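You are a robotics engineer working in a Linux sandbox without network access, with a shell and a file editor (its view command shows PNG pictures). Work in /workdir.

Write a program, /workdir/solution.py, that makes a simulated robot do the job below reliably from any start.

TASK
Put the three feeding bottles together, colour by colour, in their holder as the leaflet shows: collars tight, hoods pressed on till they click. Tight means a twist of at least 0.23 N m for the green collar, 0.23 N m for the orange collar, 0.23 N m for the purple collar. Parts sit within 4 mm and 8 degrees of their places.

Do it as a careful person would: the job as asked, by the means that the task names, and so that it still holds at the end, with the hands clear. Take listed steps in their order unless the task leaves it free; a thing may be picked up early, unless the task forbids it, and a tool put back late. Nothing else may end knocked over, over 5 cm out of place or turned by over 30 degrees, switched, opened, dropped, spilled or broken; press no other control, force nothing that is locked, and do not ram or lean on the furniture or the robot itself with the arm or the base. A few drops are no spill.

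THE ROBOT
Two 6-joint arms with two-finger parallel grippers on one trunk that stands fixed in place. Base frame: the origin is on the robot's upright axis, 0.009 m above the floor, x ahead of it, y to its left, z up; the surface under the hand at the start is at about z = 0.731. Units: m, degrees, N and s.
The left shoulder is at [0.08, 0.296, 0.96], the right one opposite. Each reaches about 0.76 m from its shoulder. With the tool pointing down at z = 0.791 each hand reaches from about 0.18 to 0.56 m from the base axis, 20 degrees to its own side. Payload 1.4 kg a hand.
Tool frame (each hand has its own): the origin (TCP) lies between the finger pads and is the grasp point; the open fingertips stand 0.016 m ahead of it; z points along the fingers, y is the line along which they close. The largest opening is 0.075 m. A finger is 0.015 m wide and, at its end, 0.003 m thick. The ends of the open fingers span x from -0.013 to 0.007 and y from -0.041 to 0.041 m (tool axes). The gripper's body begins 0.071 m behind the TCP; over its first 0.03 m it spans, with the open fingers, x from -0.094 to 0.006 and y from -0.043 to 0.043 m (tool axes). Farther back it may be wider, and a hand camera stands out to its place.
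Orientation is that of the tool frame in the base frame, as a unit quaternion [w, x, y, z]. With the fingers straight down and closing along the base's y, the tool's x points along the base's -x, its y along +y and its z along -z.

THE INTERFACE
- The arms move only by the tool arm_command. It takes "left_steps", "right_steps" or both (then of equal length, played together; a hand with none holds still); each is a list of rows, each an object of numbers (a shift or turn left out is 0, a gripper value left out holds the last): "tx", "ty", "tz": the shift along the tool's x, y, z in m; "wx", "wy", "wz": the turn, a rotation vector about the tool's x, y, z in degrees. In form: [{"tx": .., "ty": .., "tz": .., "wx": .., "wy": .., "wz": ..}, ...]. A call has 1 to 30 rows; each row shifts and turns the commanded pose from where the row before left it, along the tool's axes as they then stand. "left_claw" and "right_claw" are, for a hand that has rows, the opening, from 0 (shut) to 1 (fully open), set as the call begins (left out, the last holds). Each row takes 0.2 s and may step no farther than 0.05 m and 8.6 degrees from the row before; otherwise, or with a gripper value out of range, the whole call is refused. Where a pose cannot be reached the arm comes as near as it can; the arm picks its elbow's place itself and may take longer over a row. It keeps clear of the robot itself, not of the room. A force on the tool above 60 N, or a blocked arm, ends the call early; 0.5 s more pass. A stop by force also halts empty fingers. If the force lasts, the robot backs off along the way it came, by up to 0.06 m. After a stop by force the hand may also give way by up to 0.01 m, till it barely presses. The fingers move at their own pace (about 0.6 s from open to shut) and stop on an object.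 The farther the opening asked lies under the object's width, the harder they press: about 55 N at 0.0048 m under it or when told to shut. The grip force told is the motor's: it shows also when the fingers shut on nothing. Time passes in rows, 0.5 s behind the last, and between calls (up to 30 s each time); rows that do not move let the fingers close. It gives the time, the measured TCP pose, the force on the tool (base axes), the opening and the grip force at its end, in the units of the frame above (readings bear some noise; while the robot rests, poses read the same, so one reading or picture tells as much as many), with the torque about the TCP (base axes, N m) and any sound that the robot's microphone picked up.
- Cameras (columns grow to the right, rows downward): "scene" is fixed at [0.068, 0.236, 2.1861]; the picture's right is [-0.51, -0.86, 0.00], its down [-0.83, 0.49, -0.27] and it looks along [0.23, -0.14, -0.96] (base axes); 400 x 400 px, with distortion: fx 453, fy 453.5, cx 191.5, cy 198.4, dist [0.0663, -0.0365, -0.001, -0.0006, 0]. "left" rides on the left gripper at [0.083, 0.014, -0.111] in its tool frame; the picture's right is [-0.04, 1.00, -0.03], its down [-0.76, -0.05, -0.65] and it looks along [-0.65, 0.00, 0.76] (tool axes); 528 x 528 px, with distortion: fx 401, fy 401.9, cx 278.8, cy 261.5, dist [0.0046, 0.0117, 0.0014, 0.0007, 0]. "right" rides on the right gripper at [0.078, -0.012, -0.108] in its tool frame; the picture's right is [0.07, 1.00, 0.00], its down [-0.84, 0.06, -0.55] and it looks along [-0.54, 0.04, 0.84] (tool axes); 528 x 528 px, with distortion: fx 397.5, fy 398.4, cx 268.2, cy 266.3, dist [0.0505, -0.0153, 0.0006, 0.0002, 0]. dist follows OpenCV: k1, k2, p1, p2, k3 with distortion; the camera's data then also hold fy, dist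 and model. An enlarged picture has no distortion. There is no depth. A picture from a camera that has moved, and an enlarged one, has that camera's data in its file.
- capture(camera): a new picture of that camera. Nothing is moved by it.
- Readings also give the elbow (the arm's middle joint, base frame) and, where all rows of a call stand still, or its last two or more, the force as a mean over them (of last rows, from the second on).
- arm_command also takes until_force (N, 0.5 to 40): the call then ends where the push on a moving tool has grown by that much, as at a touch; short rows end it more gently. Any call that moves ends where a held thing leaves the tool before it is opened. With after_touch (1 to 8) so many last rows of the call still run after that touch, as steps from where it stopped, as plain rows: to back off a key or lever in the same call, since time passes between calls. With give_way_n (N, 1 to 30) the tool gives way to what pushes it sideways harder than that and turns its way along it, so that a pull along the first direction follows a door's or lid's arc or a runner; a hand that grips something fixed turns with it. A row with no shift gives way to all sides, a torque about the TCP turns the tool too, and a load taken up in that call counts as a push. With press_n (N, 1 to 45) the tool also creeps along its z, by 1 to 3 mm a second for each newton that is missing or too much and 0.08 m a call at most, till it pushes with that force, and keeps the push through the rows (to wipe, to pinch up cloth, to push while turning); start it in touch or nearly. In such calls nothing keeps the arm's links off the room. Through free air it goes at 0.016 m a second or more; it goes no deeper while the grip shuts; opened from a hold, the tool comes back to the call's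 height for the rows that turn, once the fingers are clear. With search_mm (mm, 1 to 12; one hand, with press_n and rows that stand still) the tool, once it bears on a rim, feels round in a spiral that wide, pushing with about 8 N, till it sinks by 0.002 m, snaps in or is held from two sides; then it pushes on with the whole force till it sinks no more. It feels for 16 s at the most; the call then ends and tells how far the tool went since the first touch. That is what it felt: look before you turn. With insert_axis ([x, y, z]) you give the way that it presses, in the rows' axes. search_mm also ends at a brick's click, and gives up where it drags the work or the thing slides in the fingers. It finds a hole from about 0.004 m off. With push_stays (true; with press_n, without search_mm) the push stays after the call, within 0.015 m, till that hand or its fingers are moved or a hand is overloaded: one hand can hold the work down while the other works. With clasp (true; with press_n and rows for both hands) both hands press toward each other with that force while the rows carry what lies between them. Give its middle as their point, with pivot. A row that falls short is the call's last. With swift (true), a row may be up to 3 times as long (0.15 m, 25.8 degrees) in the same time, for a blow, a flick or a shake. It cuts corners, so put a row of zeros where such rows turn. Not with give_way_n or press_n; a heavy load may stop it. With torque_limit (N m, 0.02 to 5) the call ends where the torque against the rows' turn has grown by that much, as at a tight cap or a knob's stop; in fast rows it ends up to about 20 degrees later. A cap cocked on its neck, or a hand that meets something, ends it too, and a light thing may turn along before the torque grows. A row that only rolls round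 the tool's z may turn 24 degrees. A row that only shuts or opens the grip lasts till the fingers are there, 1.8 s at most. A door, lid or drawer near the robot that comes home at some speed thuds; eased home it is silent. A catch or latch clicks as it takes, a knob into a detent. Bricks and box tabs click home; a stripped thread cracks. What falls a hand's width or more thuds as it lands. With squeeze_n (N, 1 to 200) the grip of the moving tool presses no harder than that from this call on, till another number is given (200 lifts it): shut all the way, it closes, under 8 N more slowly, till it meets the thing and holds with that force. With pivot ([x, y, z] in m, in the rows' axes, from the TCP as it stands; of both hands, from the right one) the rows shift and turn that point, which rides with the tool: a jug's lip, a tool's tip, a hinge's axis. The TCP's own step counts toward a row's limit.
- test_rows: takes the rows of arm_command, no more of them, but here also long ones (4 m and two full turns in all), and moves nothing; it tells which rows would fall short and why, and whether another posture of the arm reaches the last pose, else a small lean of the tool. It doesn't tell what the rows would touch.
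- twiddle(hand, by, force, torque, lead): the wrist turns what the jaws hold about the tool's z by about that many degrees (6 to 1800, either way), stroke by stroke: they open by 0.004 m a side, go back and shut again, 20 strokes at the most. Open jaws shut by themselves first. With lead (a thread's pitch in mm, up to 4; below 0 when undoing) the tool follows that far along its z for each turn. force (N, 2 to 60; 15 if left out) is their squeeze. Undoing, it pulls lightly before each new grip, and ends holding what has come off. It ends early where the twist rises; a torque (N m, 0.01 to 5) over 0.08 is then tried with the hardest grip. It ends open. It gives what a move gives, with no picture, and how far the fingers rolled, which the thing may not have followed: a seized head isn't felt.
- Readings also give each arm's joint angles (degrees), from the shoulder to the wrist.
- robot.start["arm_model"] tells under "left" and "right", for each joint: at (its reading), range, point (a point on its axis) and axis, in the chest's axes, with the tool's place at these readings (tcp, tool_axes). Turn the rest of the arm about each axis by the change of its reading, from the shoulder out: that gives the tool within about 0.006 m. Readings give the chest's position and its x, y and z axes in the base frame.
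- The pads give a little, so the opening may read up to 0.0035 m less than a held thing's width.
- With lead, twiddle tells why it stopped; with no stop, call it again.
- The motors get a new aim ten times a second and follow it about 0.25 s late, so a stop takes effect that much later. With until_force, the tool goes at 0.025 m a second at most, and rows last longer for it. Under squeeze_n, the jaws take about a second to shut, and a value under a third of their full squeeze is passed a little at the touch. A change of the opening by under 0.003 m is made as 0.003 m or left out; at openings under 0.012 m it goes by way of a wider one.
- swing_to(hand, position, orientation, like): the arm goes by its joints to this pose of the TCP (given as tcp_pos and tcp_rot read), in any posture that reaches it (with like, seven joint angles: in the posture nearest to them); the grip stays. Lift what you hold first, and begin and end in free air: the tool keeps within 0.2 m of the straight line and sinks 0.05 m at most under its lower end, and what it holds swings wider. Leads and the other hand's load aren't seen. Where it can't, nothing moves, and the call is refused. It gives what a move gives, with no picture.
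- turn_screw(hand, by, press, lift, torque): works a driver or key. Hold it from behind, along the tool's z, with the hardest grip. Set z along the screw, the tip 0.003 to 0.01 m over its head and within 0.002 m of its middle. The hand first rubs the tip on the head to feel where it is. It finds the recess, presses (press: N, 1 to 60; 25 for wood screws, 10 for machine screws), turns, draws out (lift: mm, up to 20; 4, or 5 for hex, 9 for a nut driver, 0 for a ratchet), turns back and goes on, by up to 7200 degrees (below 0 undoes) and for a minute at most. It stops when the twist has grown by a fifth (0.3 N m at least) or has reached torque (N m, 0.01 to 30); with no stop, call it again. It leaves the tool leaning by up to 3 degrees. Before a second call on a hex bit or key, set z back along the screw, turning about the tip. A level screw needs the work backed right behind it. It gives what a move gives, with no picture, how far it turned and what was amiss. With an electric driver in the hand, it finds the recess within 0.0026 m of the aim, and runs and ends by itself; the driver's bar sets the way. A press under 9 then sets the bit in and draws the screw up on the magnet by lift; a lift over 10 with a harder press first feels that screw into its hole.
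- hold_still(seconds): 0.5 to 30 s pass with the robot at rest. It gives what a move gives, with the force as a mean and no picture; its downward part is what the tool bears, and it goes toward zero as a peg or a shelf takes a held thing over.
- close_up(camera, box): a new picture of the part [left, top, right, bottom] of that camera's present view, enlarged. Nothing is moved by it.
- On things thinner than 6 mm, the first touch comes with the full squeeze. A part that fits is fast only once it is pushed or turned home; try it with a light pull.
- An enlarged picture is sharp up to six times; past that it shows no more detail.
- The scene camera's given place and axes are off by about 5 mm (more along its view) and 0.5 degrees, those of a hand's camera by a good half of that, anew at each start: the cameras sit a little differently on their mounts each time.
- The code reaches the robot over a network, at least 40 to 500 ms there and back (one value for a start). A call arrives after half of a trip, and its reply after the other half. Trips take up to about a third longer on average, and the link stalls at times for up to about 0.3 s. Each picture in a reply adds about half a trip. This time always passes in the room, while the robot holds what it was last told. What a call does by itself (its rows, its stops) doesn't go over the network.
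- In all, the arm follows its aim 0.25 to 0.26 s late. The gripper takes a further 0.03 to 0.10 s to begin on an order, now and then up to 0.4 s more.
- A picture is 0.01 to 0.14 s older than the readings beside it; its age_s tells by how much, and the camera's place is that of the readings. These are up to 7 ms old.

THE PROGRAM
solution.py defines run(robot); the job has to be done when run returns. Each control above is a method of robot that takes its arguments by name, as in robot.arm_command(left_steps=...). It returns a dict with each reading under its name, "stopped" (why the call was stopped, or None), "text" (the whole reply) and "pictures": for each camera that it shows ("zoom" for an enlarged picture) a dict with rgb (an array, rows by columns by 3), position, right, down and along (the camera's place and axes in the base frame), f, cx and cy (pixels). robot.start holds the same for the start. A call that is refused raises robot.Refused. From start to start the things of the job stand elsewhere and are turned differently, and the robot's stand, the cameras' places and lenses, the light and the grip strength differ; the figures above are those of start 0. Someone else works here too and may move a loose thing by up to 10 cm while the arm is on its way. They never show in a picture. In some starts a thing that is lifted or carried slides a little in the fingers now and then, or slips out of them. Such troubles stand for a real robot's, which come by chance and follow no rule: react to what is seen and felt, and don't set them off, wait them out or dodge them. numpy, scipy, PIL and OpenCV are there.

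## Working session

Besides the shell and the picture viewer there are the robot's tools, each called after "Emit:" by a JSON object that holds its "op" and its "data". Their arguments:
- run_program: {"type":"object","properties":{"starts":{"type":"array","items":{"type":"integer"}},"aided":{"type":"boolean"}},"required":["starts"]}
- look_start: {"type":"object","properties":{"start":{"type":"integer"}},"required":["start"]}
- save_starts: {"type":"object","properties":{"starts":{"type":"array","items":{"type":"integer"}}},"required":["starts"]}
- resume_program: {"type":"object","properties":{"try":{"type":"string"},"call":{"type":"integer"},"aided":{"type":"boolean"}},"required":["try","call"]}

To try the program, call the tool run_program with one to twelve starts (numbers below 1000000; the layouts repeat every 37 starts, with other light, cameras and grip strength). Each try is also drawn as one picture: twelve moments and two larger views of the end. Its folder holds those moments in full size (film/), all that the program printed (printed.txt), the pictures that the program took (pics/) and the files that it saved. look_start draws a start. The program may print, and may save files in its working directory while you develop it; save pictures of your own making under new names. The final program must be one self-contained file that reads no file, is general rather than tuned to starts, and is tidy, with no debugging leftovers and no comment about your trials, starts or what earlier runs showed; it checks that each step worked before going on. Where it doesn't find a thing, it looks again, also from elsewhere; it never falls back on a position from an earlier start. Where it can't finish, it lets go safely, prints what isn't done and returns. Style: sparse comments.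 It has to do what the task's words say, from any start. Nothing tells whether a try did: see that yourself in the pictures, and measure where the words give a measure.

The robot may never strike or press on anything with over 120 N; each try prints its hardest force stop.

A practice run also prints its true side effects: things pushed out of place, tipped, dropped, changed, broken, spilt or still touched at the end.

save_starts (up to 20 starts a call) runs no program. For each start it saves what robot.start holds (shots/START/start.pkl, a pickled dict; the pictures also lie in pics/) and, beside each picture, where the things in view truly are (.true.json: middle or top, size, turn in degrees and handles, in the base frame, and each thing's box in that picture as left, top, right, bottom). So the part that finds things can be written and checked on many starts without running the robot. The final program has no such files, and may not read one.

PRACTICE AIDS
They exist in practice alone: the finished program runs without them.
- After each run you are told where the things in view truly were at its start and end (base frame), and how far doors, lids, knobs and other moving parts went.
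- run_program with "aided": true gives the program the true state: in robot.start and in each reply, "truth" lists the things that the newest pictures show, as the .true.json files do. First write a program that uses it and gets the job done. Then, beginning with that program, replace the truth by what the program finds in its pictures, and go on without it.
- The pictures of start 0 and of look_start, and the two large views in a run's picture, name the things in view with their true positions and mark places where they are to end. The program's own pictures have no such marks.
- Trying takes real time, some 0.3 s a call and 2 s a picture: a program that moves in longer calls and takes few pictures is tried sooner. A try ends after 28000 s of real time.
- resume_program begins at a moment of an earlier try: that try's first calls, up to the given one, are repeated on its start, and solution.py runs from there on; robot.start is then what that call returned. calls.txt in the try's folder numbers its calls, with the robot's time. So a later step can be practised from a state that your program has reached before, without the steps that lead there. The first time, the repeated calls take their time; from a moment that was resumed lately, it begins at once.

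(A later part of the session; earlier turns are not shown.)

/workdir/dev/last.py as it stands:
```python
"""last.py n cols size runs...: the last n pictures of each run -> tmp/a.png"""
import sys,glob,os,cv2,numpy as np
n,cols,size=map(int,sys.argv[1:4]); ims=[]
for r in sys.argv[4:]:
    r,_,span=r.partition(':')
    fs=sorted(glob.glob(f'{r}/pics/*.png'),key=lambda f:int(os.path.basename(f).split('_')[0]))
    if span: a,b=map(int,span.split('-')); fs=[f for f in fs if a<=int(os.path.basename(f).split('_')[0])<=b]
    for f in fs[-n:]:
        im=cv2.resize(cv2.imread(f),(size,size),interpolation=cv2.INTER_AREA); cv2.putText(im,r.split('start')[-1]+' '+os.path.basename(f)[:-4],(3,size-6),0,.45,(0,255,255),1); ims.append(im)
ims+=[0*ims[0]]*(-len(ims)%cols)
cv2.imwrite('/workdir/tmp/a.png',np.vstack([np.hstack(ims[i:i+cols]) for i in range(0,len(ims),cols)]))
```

Emit:
{"op": "run_program", "data": {"starts": [518,521,524,527,530,533,535,539,542,545,548,551]}}

```text
start 518: the program ran to its end; ended at 1826 s after 751 calls; force stops 0; side effects: none; picture: runs/058_start518/film.png
truly, at the start (base frame, m): bottle holder middle [0.517, 0.092, 0.745], turned -88.0 degrees; green feeding bottle middle [0.55, 0.33, 0.783], turned -170.0 degrees; silicone nipple middle [0.382, 0.472, 0.755], turned 176.0 degrees; orange feeding bottle middle [0.479, 0.389, 0.783], turned -61.0 degrees; silicone nipple middle [0.366, 0.4, 0.755], turned -50.0 degrees; purple feeding bottle middle [0.545, 0.473, 0.783], turned -148.0 degrees; silicone nipple middle [0.366, 0.315, 0.755], turned -128.0 degrees; green collar middle [0.406, -0.123, 0.744], turned -13.0 degrees; green hood middle [0.535, -0.092, 0.757], turned -111.0 degrees; orange collar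 middle [0.436, -0.244, 0.744], turned 16.0 degrees; orange hood middle [0.536, -0.239, 0.757], turned 161.0 degrees; purple collar middle [0.403, -0.194, 0.744], turned -82.0 degrees; purple hood middle [0.527, -0.162, 0.757], turned -125.0 degrees; collar tray middle [0.476, -0.188, 0.737], turned -88.0 degrees; bottle tray middle [0.461, 0.395, 0.737], turned -85.0 degrees
truly, at the end (base frame, m): bottle holder middle [0.517, 0.092, 0.745], turned -88.0 degrees; green feeding bottle middle [0.514, 0.167, 0.787], turned 51.0 degrees; orange feeding bottle middle [0.518, 0.092, 0.787], turned 107.0 degrees; purple feeding bottle middle [0.521, 0.018, 0.787], turned 3.0 degrees; green hood middle [0.514, 0.167, 0.859], turned -96.0 degrees; orange collar middle [0.518, 0.092, 0.833], turned -127.0 degrees; orange hood middle [0.518, 0.092, 0.859], turned -146.0 degrees; purple collar middle [0.521, 0.018, 0.833], turned 15.0 degrees; purple hood middle [0.521, 0.018, 0.859], turned -107.0 degrees; bottle tray middle [0.461, 0.395, 0.737], turned -85.0 degrees; collar tray middle [0.476, -0.188, 0.737], turned -88.0 degrees
the green collar is tight at 0.37 N m
the orange collar is tight at 0.42 N m
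the purple collar is tight at 0.38 N m
green: done
orange: done
purple: done

start 521: the program ran to its end; ended at 1924 s after 796 calls; force stops 0; side effects: none; picture: runs/058_start521/film.png
truly, at the start (base frame, m): bottle holder middle [0.552, -0.021, 0.764], turned -86.0 degrees; green feeding bottle middle [0.644, 0.342, 0.805], turned -16.0 degrees; silicone nipple middle [0.456, 0.353, 0.774], turned -21.0 degrees; orange feeding bottle middle [0.643, 0.192, 0.805], turned -78.0 degrees; silicone nipple middle [0.46, 0.279, 0.774], turned 86.0 degrees; purple feeding bottle middle [0.554, 0.294, 0.805], turned -142.0 degrees; silicone nipple middle [0.461, 0.194, 0.774], turned -17.0 degrees; green collar middle [0.442, -0.327, 0.762], turned -133.0 degrees; green hood middle [0.576, -0.247, 0.776], turned 66.0 degrees; orange collar middle [0.411, -0.394, 0.762], turned 117.0 degrees; orange hood middle [0.551, -0.342, 0.776], turned -106.0 degrees; purple collar middle [0.438, -0.233, 0.762], turned 7.0 degrees; purple hood middle [0.566, -0.411, 0.776], turned 127.0 degrees; collar tray middle [0.503, -0.332, 0.754], turned -100.0 degrees; bottle tray middle [0.551, 0.286, 0.754], turned -93.0 degrees
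truly, at the end (base frame, m): bottle holder middle [0.553, -0.021, 0.764], turned -86.0 degrees; green feeding bottle middle [0.547, 0.062, 0.81], turned -120.0 degrees; orange feeding bottle middle [0.553, -0.021, 0.81], turned 171.0 degrees; purple feeding bottle middle [0.559, -0.104, 0.81], turned 63.0 degrees; green collar middle [0.547, 0.062, 0.86], turned -16.0 degrees; green hood middle [0.547, 0.062, 0.889], turned 116.0 degrees; orange collar middle [0.553, -0.021, 0.86], turned -99.0 degrees; orange hood middle [0.553, -0.021, 0.889], turned -32.0 degrees; purple collar middle [0.559, -0.104, 0.86], turned 102.0 degrees; purple hood middle [0.559, -0.104, 0.889], turned 161.0 degrees; collar tray middle [0.502, -0.332, 0.754], turned -100.0 degrees; bottle tray middle [0.551, 0.286, 0.754], turned -93.0 degrees
the purple bottle slipped out of the left hand; looking again
the green collar is tight at 0.43 N m
the orange collar is tight at 0.44 N m
the purple collar is tight at 0.49 N m
green: done
orange: done
purple: done

start 524: the program ran to its end; ended at 1803 s after 747 calls; force stops 0; side effects: none; picture: runs/058_start524/film.png
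truly, at the start (base frame, m): bottle holder middle [0.549, -0.091, 0.754], turned -100.0 degrees; green feeding bottle middle [0.551, 0.213, 0.795], turned 88.0 degrees; silicone nipple middle [0.427, 0.302, 0.764], turned -28.0 degrees; orange feeding bottle middle [0.618, 0.311, 0.795], turned 172.0 degrees; silicone nipple middle [0.426, 0.2, 0.764], turned 128.0 degrees; purple feeding bottle middle [0.595, 0.154, 0.795], turned 103.0 degrees; silicone nipple middle [0.428, 0.148, 0.764], turned 46.0 degrees; green collar middle [0.435, -0.271, 0.753], turned -118.0 degrees; green hood middle [0.511, -0.304, 0.767], turned 13.0 degrees; orange collar middle [0.413, -0.338, 0.753], turned 19.0 degrees; orange hood middle [0.532, -0.387, 0.767], turned -159.0 degrees; purple collar middle [0.394, -0.428, 0.753], turned 155.0 degrees; purple hood middle [0.483, -0.459, 0.767], turned 100.0 degrees; collar tray middle [0.46, -0.378, 0.745], turned -100.0 degrees; bottle tray middle [0.519, 0.222, 0.745], turned -90.0 degrees
truly, at the end (base frame, m): bottle holder middle [0.548, -0.09, 0.754], turned -100.0 degrees; green feeding bottle middle [0.562, -0.01, 0.799], turned -85.0 degrees; silicone nipple middle [0.563, -0.01, 0.868], turned 150.0 degrees; orange feeding bottle middle [0.548, -0.091, 0.799], turned 40.0 degrees; silicone nipple middle [0.548, -0.091, 0.868], turned -20.0 degrees; purple feeding bottle middle [0.534, -0.17, 0.799], turned -60.0 degrees; green collar middle [0.562, -0.01, 0.849], turned -22.0 degrees; green hood middle [0.562, -0.01, 0.877], turned 45.0 degrees; orange collar middle [0.548, -0.091, 0.849], turned -156.0 degrees; orange hood middle [0.548, -0.091, 0.877], turned -124.0 degrees; purple collar middle [0.534, -0.17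, 0.849], turned -89.0 degrees; purple hood middle [0.534, -0.17, 0.877], turned 128.0 degrees; collar tray middle [0.46, -0.378, 0.745], turned -100.0 degrees; bottle tray middle [0.519, 0.222, 0.745], turned -90.0 degrees
the green collar is tight at 0.48 N m
the orange collar is tight at 0.41 N m
the purple collar is tight at 0.57 N m
green: done
orange: done
purple: done

start 527: the program ran to its end; ended at 1856 s after 791 calls; force stops 0; side effects: none; picture: runs/058_start527/film.png
truly, at the start (base frame, m): bottle holder middle [0.433, 0.047, 0.756], turned -87.0 degrees; green feeding bottle middle [0.496, 0.259, 0.793], turned -121.0 degrees; silicone nipple middle [0.291, 0.435, 0.766], turned -39.0 degrees; orange feeding bottle middle [0.504, 0.428, 0.793], turned -3.0 degrees; silicone nipple middle [0.335, 0.339, 0.766], turned 87.0 degrees; purple feeding bottle middle [0.399, 0.365, 0.793], turned 109.0 degrees; silicone nipple middle [0.309, 0.271, 0.766], turned 13.0 degrees; green collar middle [0.363, -0.244, 0.756], turned 107.0 degrees; green hood middle [0.485, -0.214, 0.767], turned 176.0 degrees; orange collar middle [0.35, -0.176, 0.756], turned 29.0 degrees; orange hood middle [0.441, -0.149, 0.767], turned 34.0 degrees; purple collar middle [0.348, -0.307, 0.756], turned -124.0 degrees; purple hood middle [0.49, -0.303, 0.767], turned -20.0 degrees; bottle tray middle [0.392, 0.355, 0.749], turned -86.0 degrees; collar tray middle [0.41, -0.242, 0.749], turned -87.0 degrees
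truly, at the end (base frame, m): bottle holder middle [0.432, 0.048, 0.756], turned -88.0 degrees; green feeding bottle middle [0.43, 0.12, 0.796], turned 122.0 degrees; orange feeding bottle middle [0.432, 0.048, 0.796], turned 153.0 degrees; purple feeding bottle middle [0.435, -0.025, 0.796], turned -42.0 degrees; green collar middle [0.43, 0.12, 0.841], turned -110.0 degrees; green hood middle [0.43, 0.12, 0.866], turned -126.0 degrees; orange collar middle [0.432, 0.048, 0.841], turned 105.0 degrees; orange hood middle [0.432, 0.048, 0.866], turned 55.0 degrees; purple collar middle [0.435, -0.025, 0.841], turned 65.0 degrees; purple hood middle [0.435, -0.025, 0.866], turned 47.0 degrees; bottle tray middle [0.392, 0.355, 0.749], turned -86.0 degrees; collar tray middle [0.411, -0.241, 0.749], turned -87.0 degrees
the orange collar isn't where it was; looking again
the green collar is tight at 0.40 N m
the orange collar is tight at 0.42 N m
the purple collar is tight at 0.43 N m
green: done
orange: done
purple: done

start 530: the program ran to its end; ended at 1741 s after 743 calls; force stops 0; side effects: none; picture: runs/058_start530/film.png
truly, at the start (base frame, m): bottle holder middle [0.424, 0.044, 0.758], turned -78.0 degrees; green feeding bottle middle [0.379, 0.325, 0.799], turned -20.0 degrees; silicone nipple middle [0.251, 0.362, 0.768], turned -174.0 degrees; orange feeding bottle middle [0.425, 0.27, 0.799], turned -177.0 degrees; silicone nipple middle [0.277, 0.304, 0.768], turned -50.0 degrees; purple feeding bottle middle [0.411, 0.402, 0.799], turned 100.0 degrees; silicone nipple middle [0.293, 0.244, 0.768], turned 34.0 degrees; green collar middle [0.372, -0.281, 0.756], turned 0.0 degrees; green hood middle [0.513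, -0.268, 0.77], turned -101.0 degrees; orange collar middle [0.413, -0.357, 0.756], turned -156.0 degrees; orange hood middle [0.484, -0.21, 0.77], turned 122.0 degrees; purple collar middle [0.391, -0.19, 0.756], turned 71.0 degrees; purple hood middle [0.525, -0.347, 0.77], turned 175.0 degrees; bottle tray middle [0.343, 0.328, 0.748], turned -81.0 degrees; collar tray middle [0.451, -0.28, 0.748], turned -85.0 degrees; bottle set leaflet middle [0.695, 0.065, 0.875], turned -84.0 degrees
truly, at the end (base frame, m): bottle holder middle [0.424, 0.045, 0.758], turned -78.0 degrees; green feeding bottle middle [0.407, 0.126, 0.804], turned -137.0 degrees; orange feeding bottle middle [0.425, 0.045, 0.804], turned 53.0 degrees; purple feeding bottle middle [0.441, -0.038, 0.804], turned -94.0 degrees; green collar middle [0.407, 0.126, 0.855], turned -178.0 degrees; green hood middle [0.407, 0.126, 0.884], turned -17.0 degrees; orange collar middle [0.425, 0.045, 0.855], turned 24.0 degrees; orange hood middle [0.425, 0.045, 0.884], turned 164.0 degrees; purple collar middle [0.441, -0.038, 0.855], turned 153.0 degrees; purple hood middle [0.441, -0.038, 0.884], turned -115.0 degrees; bottle tray middle [0.342, 0.327, 0.748], turned -81.0 degrees; collar tray middle [0.451, -0.279, 0.748], turned -85.0 degrees
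the green collar is tight at 0.41 N m
the orange collar is tight at 0.50 N m
the purple collar is tight at 0.43 N m
green: done
orange: done
purple: done

start 533: the program ran to its end; ended at 2142 s after 918 calls; force stops 0; side effects: none; picture: runs/058_start533/film.png
truly, at the start (base frame, m): bottle holder middle [0.546, 0.063, 0.749], turned -81.0 degrees; green feeding bottle middle [0.487, 0.345, 0.785], turned -36.0 degrees; silicone nipple middle [0.397, 0.385, 0.758], turned -10.0 degrees; orange feeding bottle middle [0.547, 0.412, 0.785], turned 34.0 degrees; silicone nipple middle [0.404, 0.328, 0.758], turned 52.0 degrees; purple feeding bottle middle [0.552, 0.285, 0.785], turned 100.0 degrees; silicone nipple middle [0.388, 0.26, 0.758], turned -31.0 degrees; green collar middle [0.503, -0.262, 0.748], turned 56.0 degrees; green hood middle [0.611, -0.173, 0.76], turned -14.0 degrees; orange collar middle [0.471, -0.202, 0.748], turned -156.0 degrees; orange hood middle [0.588, -0.237, 0.76], turned 60.0 degrees; purple collar middle [0.495, -0.353, 0.748], turned -111.0 degrees; purple hood middle [0.634, -0.317, 0.76], turned -172.0 degrees; bottle tray middle [0.467, 0.349, 0.742], turned -81.0 degrees; collar tray middle [0.554, -0.254, 0.742], turned -81.0 degrees
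truly, at the end (base frame, m): bottle holder middle [0.544, 0.062, 0.749], turned -80.0 degrees; green feeding bottle middle [0.533, 0.133, 0.789], turned -99.0 degrees; orange feeding bottle middle [0.544, 0.062, 0.789], turned -31.0 degrees; purple feeding bottle middle [0.556, -0.01, 0.789], turned 10.0 degrees; green collar middle [0.533, 0.133, 0.833], turned 174.0 degrees; green hood middle [0.533, 0.133, 0.858], turned 2.0 degrees; orange collar middle [0.544, 0.062, 0.833], turned -62.0 degrees; orange hood middle [0.544, 0.062, 0.858], turned 120.0 degrees; purple collar middle [0.556, -0.01, 0.833], turned -17.0 degrees; purple hood middle [0.556, -0.01, 0.858], turned -130.0 degrees; bottle tray middle [0.467, 0.349, 0.742], turned -81.0 degrees; collar tray middle [0.554, -0.254, 0.742], turned -81.0 degrees
the green collar is tight at 0.39 N m
the orange collar is tight at 0.47 N m
the purple collar is tight at 0.37 N m
green: done
orange: done
purple: done

start 535: the program ran to its end; ended at 2470 s after 1041 calls; force stops 0; side effects: none; picture: runs/058_start535/film.png
truly, at the start (base frame, m): bottle holder middle [0.542, 0.084, 0.754], turned -76.0 degrees; green feeding bottle middle [0.502, 0.479, 0.791], turned -179.0 degrees; silicone nipple middle [0.337, 0.419, 0.763], turned 179.0 degrees; orange feeding bottle middle [0.559, 0.313, 0.791], turned -98.0 degrees; silicone nipple middle [0.345, 0.331, 0.763], turned 119.0 degrees; purple feeding bottle middle [0.447, 0.383, 0.791], turned 83.0 degrees; silicone nipple middle [0.398, 0.267, 0.763], turned 59.0 degrees; green collar middle [0.568, -0.302, 0.753], turned 66.0 degrees; green hood middle [0.628, -0.213, 0.765], turned -112.0 degrees; orange collar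 middle [0.525, -0.253, 0.753], turned 69.0 degrees; orange hood middle [0.67, -0.302, 0.765], turned 100.0 degrees; purple collar middle [0.539, -0.162, 0.753], turned -32.0 degrees; purple hood middle [0.609, -0.153, 0.765], turned -45.0 degrees; bottle tray middle [0.436, 0.362, 0.746], turned -76.0 degrees
truly, at the end (base frame, m): bottle holder middle [0.542, 0.084, 0.754], turned -76.0 degrees; green feeding bottle middle [0.525, 0.156, 0.794], turned 54.0 degrees; orange feeding bottle middle [0.543, 0.084, 0.794], turned 130.0 degrees; purple feeding bottle middle [0.56, 0.013, 0.794], turned -106.0 degrees; green hood middle [0.525, 0.156, 0.865], turned -112.0 degrees; orange collar middle [0.543, 0.084, 0.839], turned -141.0 degrees; orange hood middle [0.543, 0.084, 0.865], turned 119.0 degrees; purple collar middle [0.56, 0.013, 0.839], turned 54.0 degrees; purple hood middle [0.56, 0.013, 0.865], turned -18.0 degrees; bottle tray middle [0.436, 0.362, 0.746], turned -76.0 degrees
the green collar is tight at 0.39 N m
the orange collar is tight at 0.37 N m
the purple collar is tight at 0.38 N m
green: done
orange: done
purple: done

start 539: the program ran to its end; ended at 2101 s after 777 calls; force stops 0; side effects: none; picture: runs/058_start539/film.png
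truly, at the start (base frame, m): bottle holder middle [0.479, -0.123, 0.752], turned -103.0 degrees; green feeding bottle middle [0.608, 0.055, 0.789], turned 11.0 degrees; silicone nipple middle [0.444, 0.27, 0.762], turned -139.0 degrees; orange feeding bottle middle [0.521, 0.157, 0.789], turned -157.0 degrees; silicone nipple middle [0.422, 0.2, 0.762], turned 104.0 degrees; purple feeding bottle middle [0.636, 0.228, 0.789], turned -168.0 degrees; silicone nipple middle [0.413, 0.115, 0.762], turned -81.0 degrees; green collar middle [0.3, -0.477, 0.752], turned 165.0 degrees; green hood middle [0.457, -0.32, 0.763], turned -176.0 degrees; orange collar middle [0.337, -0.373, 0.752], turned -129.0 degrees; orange hood middle [0.436, -0.39, 0.763], turned 82.0 degrees; purple collar middle [0.36, -0.306, 0.752], turned -135.0 degrees; purple hood middle [0.451, -0.472, 0.763], turned 70.0 degrees; collar tray middle [0.387, -0.401, 0.745], turned -105.0 degrees; bottle tray middle [0.513, 0.172, 0.745], turned -103.0 degrees; bottle set leaflet middle [0.732, -0.181, 0.871], turned -102.0 degrees
truly, at the end (base frame, m): bottle holder middle [0.481, -0.123, 0.752], turned -104.0 degrees; green feeding bottle middle [0.498, -0.053, 0.792], turned -71.0 degrees; silicone nipple middle [0.481, -0.123, 0.854], turned 52.0 degrees; orange feeding bottle middle [0.481, -0.123, 0.792], turned 36.0 degrees; silicone nipple middle [0.498, -0.053, 0.854], turned 12.0 degrees; purple feeding bottle middle [0.464, -0.193, 0.792], turned 42.0 degrees; green collar middle [0.498, -0.053, 0.836], turned -12.0 degrees; green hood middle [0.498, -0.053, 0.861], turned -173.0 degrees; orange collar middle [0.481, -0.123, 0.836], turned -5.0 degrees; orange hood middle [0.481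, -0.123, 0.861], turned 143.0 degrees; purple collar middle [0.464, -0.193, 0.836], turned -48.0 degrees; purple hood middle [0.464, -0.193, 0.861], turned 138.0 degrees; collar tray middle [0.387, -0.401, 0.745], turned -105.0 degrees
the green collar is tight at 0.45 N m
the orange collar is tight at 0.41 N m
the purple collar is tight at 0.40 N m
green: done
orange: done
purple: done

start 542: the program ran to its end; ended at 2032 s after 770 calls; force stops 0; side effects: none; picture: runs/058_start542/film.png
truly, at the start (base frame, m): bottle holder middle [0.479, -0.076, 0.755], turned -82.0 degrees; green feeding bottle middle [0.52, 0.216, 0.794], turned 38.0 degrees; silicone nipple middle [0.421, 0.333, 0.765], turned 167.0 degrees; orange feeding bottle middle [0.576, 0.146, 0.794], turned -22.0 degrees; silicone nipple middle [0.436, 0.252, 0.765], turned 64.0 degrees; purple feeding bottle middle [0.583, 0.27, 0.794], turned -137.0 degrees; silicone nipple middle [0.397, 0.168, 0.765], turned 149.0 degrees; green collar middle [0.324, -0.283, 0.754], turned 64.0 degrees; green hood middle [0.413, -0.355, 0.767], turned -142.0 degrees; orange collar middle [0.296, -0.352, 0.754], turned -13.0 degrees; orange hood middle [0.439, -0.415, 0.767], turned -136.0 degrees; purple collar middle [0.321, -0.42, 0.754], turned 4.0 degrees; purple hood middle [0.422, -0.283, 0.767], turned -11.0 degrees; collar tray middle [0.373, -0.354, 0.747], turned -97.0 degrees; bottle tray middle [0.489, 0.248, 0.747], turned -103.0 degrees
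truly, at the end (base frame, m): bottle holder middle [0.48, -0.076, 0.755], turned -82.0 degrees; green feeding bottle middle [0.469, 0.0, 0.797], turned -2.0 degrees; silicone nipple middle [0.481, -0.076, 0.863], turned 41.0 degrees; orange feeding bottle middle [0.48, -0.076, 0.797], turned -129.0 degrees; purple feeding bottle middle [0.491, -0.153, 0.797], turned 107.0 degrees; silicone nipple middle [0.469, 0.0, 0.863], turned 122.0 degrees; green collar middle [0.469, 0.0, 0.845], turned -166.0 degrees; green hood middle [0.469, 0.0, 0.871], turned -56.0 degrees; orange collar middle [0.48, -0.076, 0.845], turned 80.0 degrees; orange hood middle [0.48, -0.076, 0.871], turned -101.0 degrees; purple collar middle [0.491, -0.153, 0.845], turned 65.0 degrees; purple hood middle [0.491, -0.153, 0.871], turned -34.0 degrees; collar tray middle [0.373, -0.354, 0.747], turned -97.0 degrees; bottle tray middle [0.489, 0.248, 0.747], turned -103.0 degrees
the green collar is tight at 0.42 N m
the orange collar is tight at 0.38 N m
the purple collar is tight at 0.39 N m
green: done
orange: done
purple: done

start 545: the program ran to its end; ended at 1723 s after 718 calls; force stops 0; side effects: none; picture: runs/058_start545/film.png
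truly, at the start (base frame, m): bottle holder middle [0.452, 0.095, 0.752], turned -90.0 degrees; green feeding bottle middle [0.493, 0.297, 0.789], turned 145.0 degrees; silicone nipple middle [0.343, 0.436, 0.761], turned -107.0 degrees; orange feeding bottle middle [0.504, 0.446, 0.789], turned 126.0 degrees; silicone nipple middle [0.325, 0.377, 0.761], turned 68.0 degrees; purple feeding bottle middle [0.432, 0.367, 0.789], turned -22.0 degrees; silicone nipple middle [0.347, 0.287, 0.761], turned 78.0 degrees; green collar middle [0.375, -0.217, 0.751], turned -18.0 degrees; green hood middle [0.482, -0.206, 0.763], turned -157.0 degrees; orange collar middle [0.38, -0.12, 0.751], turned 46.0 degrees; orange hood middle [0.493, -0.276, 0.763], turned 44.0 degrees; purple collar middle [0.37, -0.295, 0.751], turned -3.0 degrees; purple hood middle [0.469, -0.141, 0.763], turned 26.0 degrees; collar tray middle [0.42, -0.209, 0.744], turned -88.0 degrees; bottle tray middle [0.416, 0.39, 0.744], turned -90.0 degrees
truly, at the end (base frame, m): bottle holder middle [0.452, 0.095, 0.752], turned -90.0 degrees; green feeding bottle middle [0.452, 0.168, 0.792], turned 8.0 degrees; orange feeding bottle middle [0.452, 0.095, 0.792], turned -33.0 degrees; purple feeding bottle middle [0.453, 0.021, 0.792], turned 177.0 degrees; green hood middle [0.452, 0.168, 0.863], turned -116.0 degrees; orange collar middle [0.452, 0.095, 0.837], turned 168.0 degrees; orange hood middle [0.452, 0.095, 0.863], turned 96.0 degrees; purple collar middle [0.453, 0.021, 0.837], turned 168.0 degrees; purple hood middle [0.453, 0.021, 0.863], turned 44.0 degrees; bottle tray middle [0.416, 0.39, 0.744], turned -90.0 degrees; collar tray middle [0.421, -0.208, 0.744], turned -88.0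 degrees
the green collar is tight at 0.37 N m
the orange collar is tight at 0.40 N m
the purple collar is tight at 0.44 N m
green: done
orange: done
purple: done

start 548: the program ran to its end; ended at 1895 s after 691 calls; force stops 0; side effects: none; picture: runs/058_start548/film.png
truly, at the start (base frame, m): bottle holder middle [0.441, -0.132, 0.749], turned -89.0 degrees; green feeding bottle middle [0.42, 0.172, 0.788], turned 98.0 degrees; silicone nipple middle [0.341, 0.261, 0.759], turned 0.0 degrees; orange feeding bottle middle [0.517, 0.105, 0.788], turned 69.0 degrees; silicone nipple middle [0.361, 0.168, 0.759], turned 91.0 degrees; purple feeding bottle middle [0.535, 0.214, 0.788], turned 178.0 degrees; silicone nipple middle [0.328, 0.119, 0.759], turned -17.0 degrees; green collar middle [0.35, -0.427, 0.748], turned 97.0 degrees; green hood middle [0.424, -0.457, 0.761], turned 164.0 degrees; orange collar middle [0.319, -0.359, 0.748], turned -176.0 degrees; orange hood middle [0.401, -0.521, 0.761], turned 68.0 degrees; purple collar middle [0.288, -0.486, 0.748], turned 142.0 degrees; purple hood middle [0.441, -0.378, 0.761], turned 120.0 degrees; collar tray middle [0.384, -0.444, 0.741], turned -105.0 degrees; bottle tray middle [0.414, 0.177, 0.741], turned -94.0 degrees
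truly, at the end (base frame, m): bottle holder middle [0.442, -0.132, 0.749], turned -89.0 degrees; green feeding bottle middle [0.44, -0.055, 0.791], turned -42.0 degrees; silicone nipple middle [0.44, -0.055, 0.857], turned -149.0 degrees; orange feeding bottle middle [0.441, -0.132, 0.791], turned -59.0 degrees; purple feeding bottle middle [0.444, -0.209, 0.791], turned 25.0 degrees; green collar middle [0.44, -0.055, 0.839], turned -85.0 degrees; green hood middle [0.44, -0.055, 0.865], turned 172.0 degrees; orange collar middle [0.441, -0.132, 0.839], turned -23.0 degrees; orange hood middle [0.441, -0.132, 0.865], turned 105.0 degrees; purple hood middle [0.444, -0.209, 0.865], turned 106.0 degrees; collar tray middle [0.384, -0.444, 0.741], turned -105.0 degrees; bottle tray middle [0.414, 0.177, 0.741], turned -94.0 degrees
the green collar is tight at 0.45 N m
the orange collar is tight at 0.38 N m
the purple collar is tight at 0.44 N m
green: done
orange: done
purple: done

start 551: the program ran to its end; ended at 2000 s after 828 calls; force stops 0; side effects: none; picture: runs/058_start551/film.png
truly, at the start (base frame, m): bottle holder middle [0.515, 0.023, 0.757], turned -82.0 degrees; green feeding bottle middle [0.529, 0.415, 0.793], turned -19.0 degrees; silicone nipple middle [0.313, 0.366, 0.766], turned -142.0 degrees; orange feeding bottle middle [0.437, 0.356, 0.793], turned -85.0 degrees; silicone nipple middle [0.339, 0.298, 0.766], turned -125.0 degrees; purple feeding bottle middle [0.539, 0.262, 0.793], turned 92.0 degrees; silicone nipple middle [0.367, 0.212, 0.766], turned -5.0 degrees; green collar middle [0.453, -0.412, 0.756], turned 29.0 degrees; green hood middle [0.581, -0.298, 0.768], turned -172.0 degrees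; orange collar middle [0.43, -0.309, 0.756], turned -141.0 degrees; orange hood middle [0.578, -0.362, 0.768], turned 33.0 degrees; purple collar middle [0.406, -0.246, 0.756], turned -58.0 degrees; purple hood middle [0.559, -0.237, 0.768], turned -75.0 degrees; bottle tray middle [0.424, 0.329, 0.748], turned -77.0 degrees; collar tray middle [0.507, -0.314, 0.748], turned -78.0 degrees
truly, at the end (base frame, m): bottle holder middle [0.513, 0.024, 0.757], turned -82.0 degrees; green feeding bottle middle [0.504, 0.097, 0.797], turned -108.0 degrees; orange feeding bottle middle [0.514, 0.024, 0.797], turned -172.0 degrees; purple feeding bottle middle [0.524, -0.049, 0.797], turned 66.0 degrees; green collar middle [0.504, 0.097, 0.842], turned 66.0 degrees; green hood middle [0.504, 0.097, 0.868], turned -61.0 degrees; orange collar middle [0.514, 0.024, 0.842], turned -32.0 degrees; orange hood middle [0.514, 0.024, 0.868], turned 95.0 degrees; purple collar middle [0.524, -0.049, 0.842], turned 17.0 degrees; purple hood middle [0.524, -0.049, 0.868], turned -45.0 degrees; bottle tray middle [0.424, 0.329, 0.748], turned -77.0 degrees; collar tray middle [0.509, -0.314, 0.748], turned -78.0 degrees
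the green collar is tight at 0.43 N m
the orange collar is tight at 0.40 N m
the purple collar is tight at 0.39 N m
green: done
orange: done
purple: done
```

```bash
cd /workdir && cmp solution.py runs/058_start551/solution.py && cmp solution.py tmp/final_v5.py && echo same && python3 -m py_compile solution.py && grep -n "DEV\|open(\|truth\|pickle\|log(\|checkpoint\|brief(" solution.py; grep -n "^import\|^from" solution.py; grep -n "#" solution.py | grep -v -- "-----"; python3 dev/last.py 3 6 300 runs/058_start*
```

```text
same
226:    return np.log(rgb + 12) @ np.float32(KEYS[colour])
271:        K = cv2.GaussianBlur(keyed(self.img, colour) if colour else np.log(self.img + 12), (0, 0), 2.5 if colour else 2)
429:        dark = np.log(cv2.GaussianBlur(self.img, (0, 0), 0.7).max(2) + 15)
2:import copy
3:from collections import namedtuple
4:from contextlib import suppress
5:from functools import lru_cache
7:import cv2
8:import numpy as np
9:from scipy.ndimage import gaussian_filter, gaussian_filter1d, uniform_filter1d
10:from scipy.spatial.transform import Rotation
1004:# Bearing, distance and turn of the looks that cover an arm's side of the table.
1345:# Where and how hard a part is gripped, the height of its seat, the way down to it, and how proud it may stand there.
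1517:            # The size of a squashed or glossy thing tells little of its distance, so only the line of sight counts.
1755:            # On the rim the soft wrist lets a nipple skid outward, so a second attempt is aimed a little short.
1840:                # A finger has ridden up on the collar.
```

View /workdir/tmp/a.png

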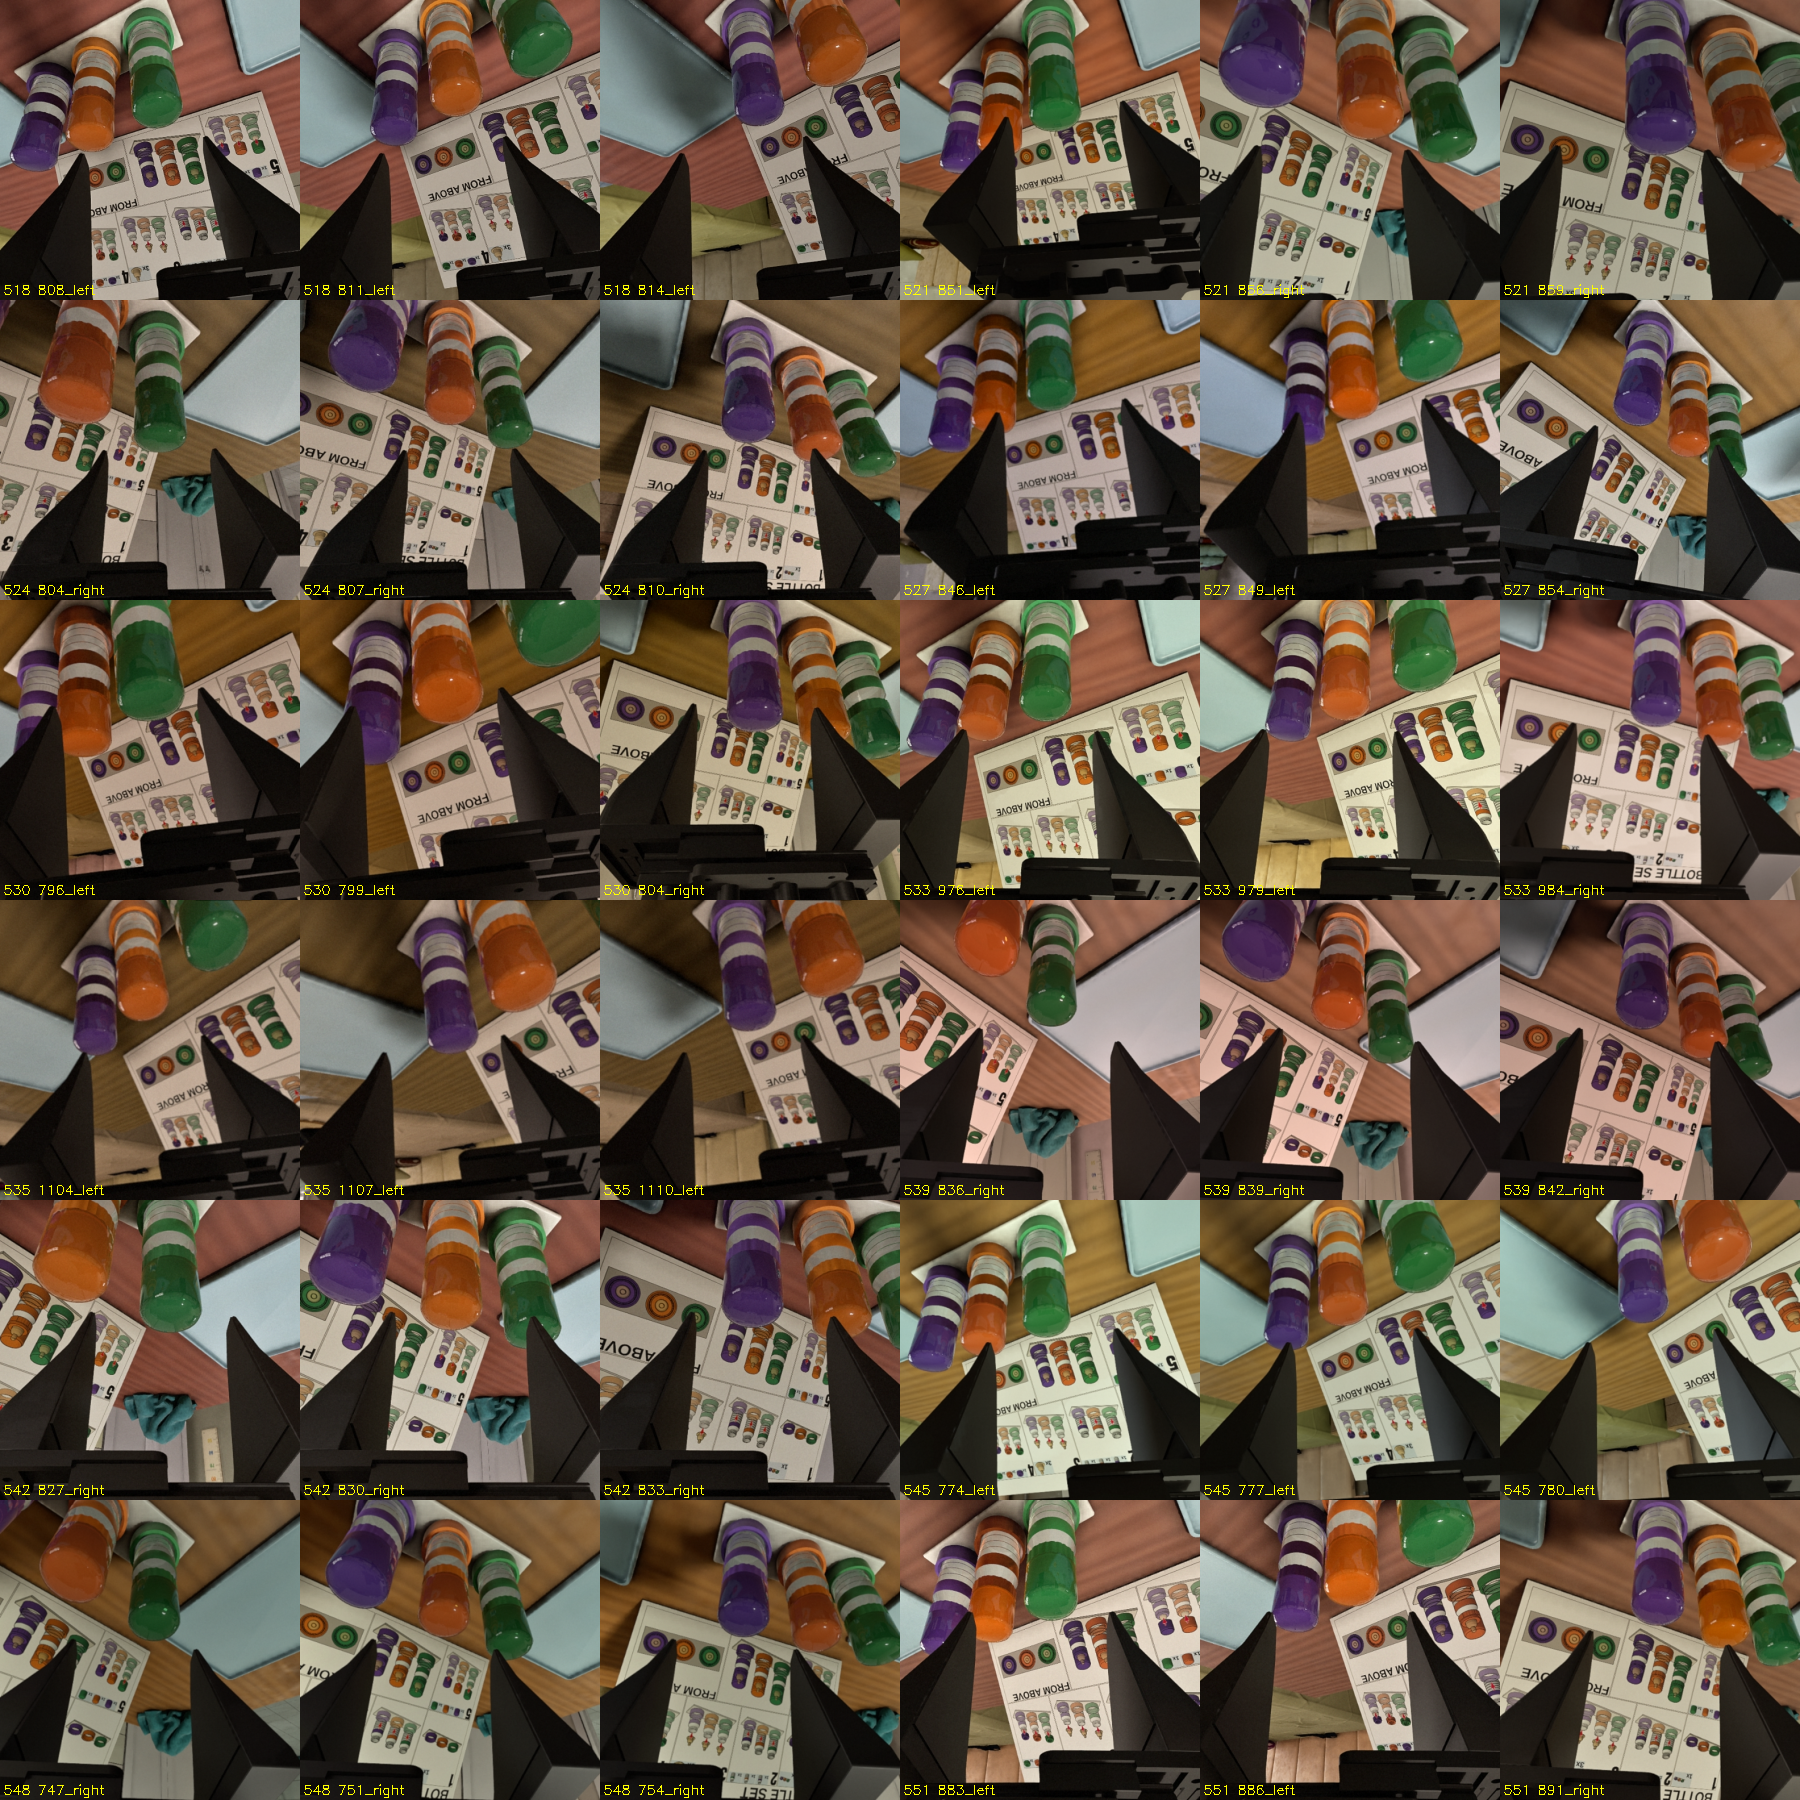

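View /workdir/runs/058_start521/film.png

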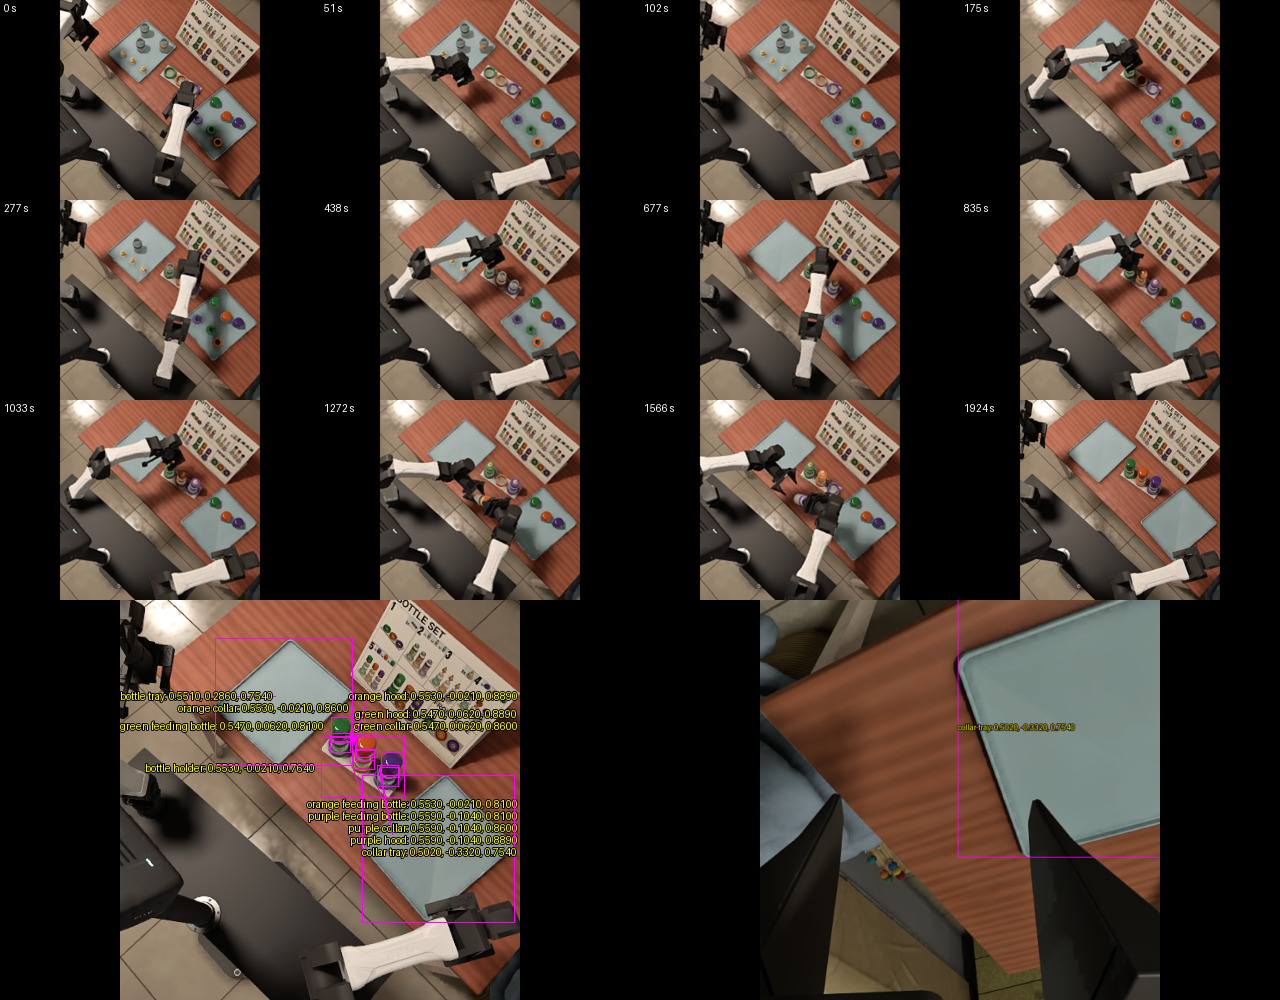

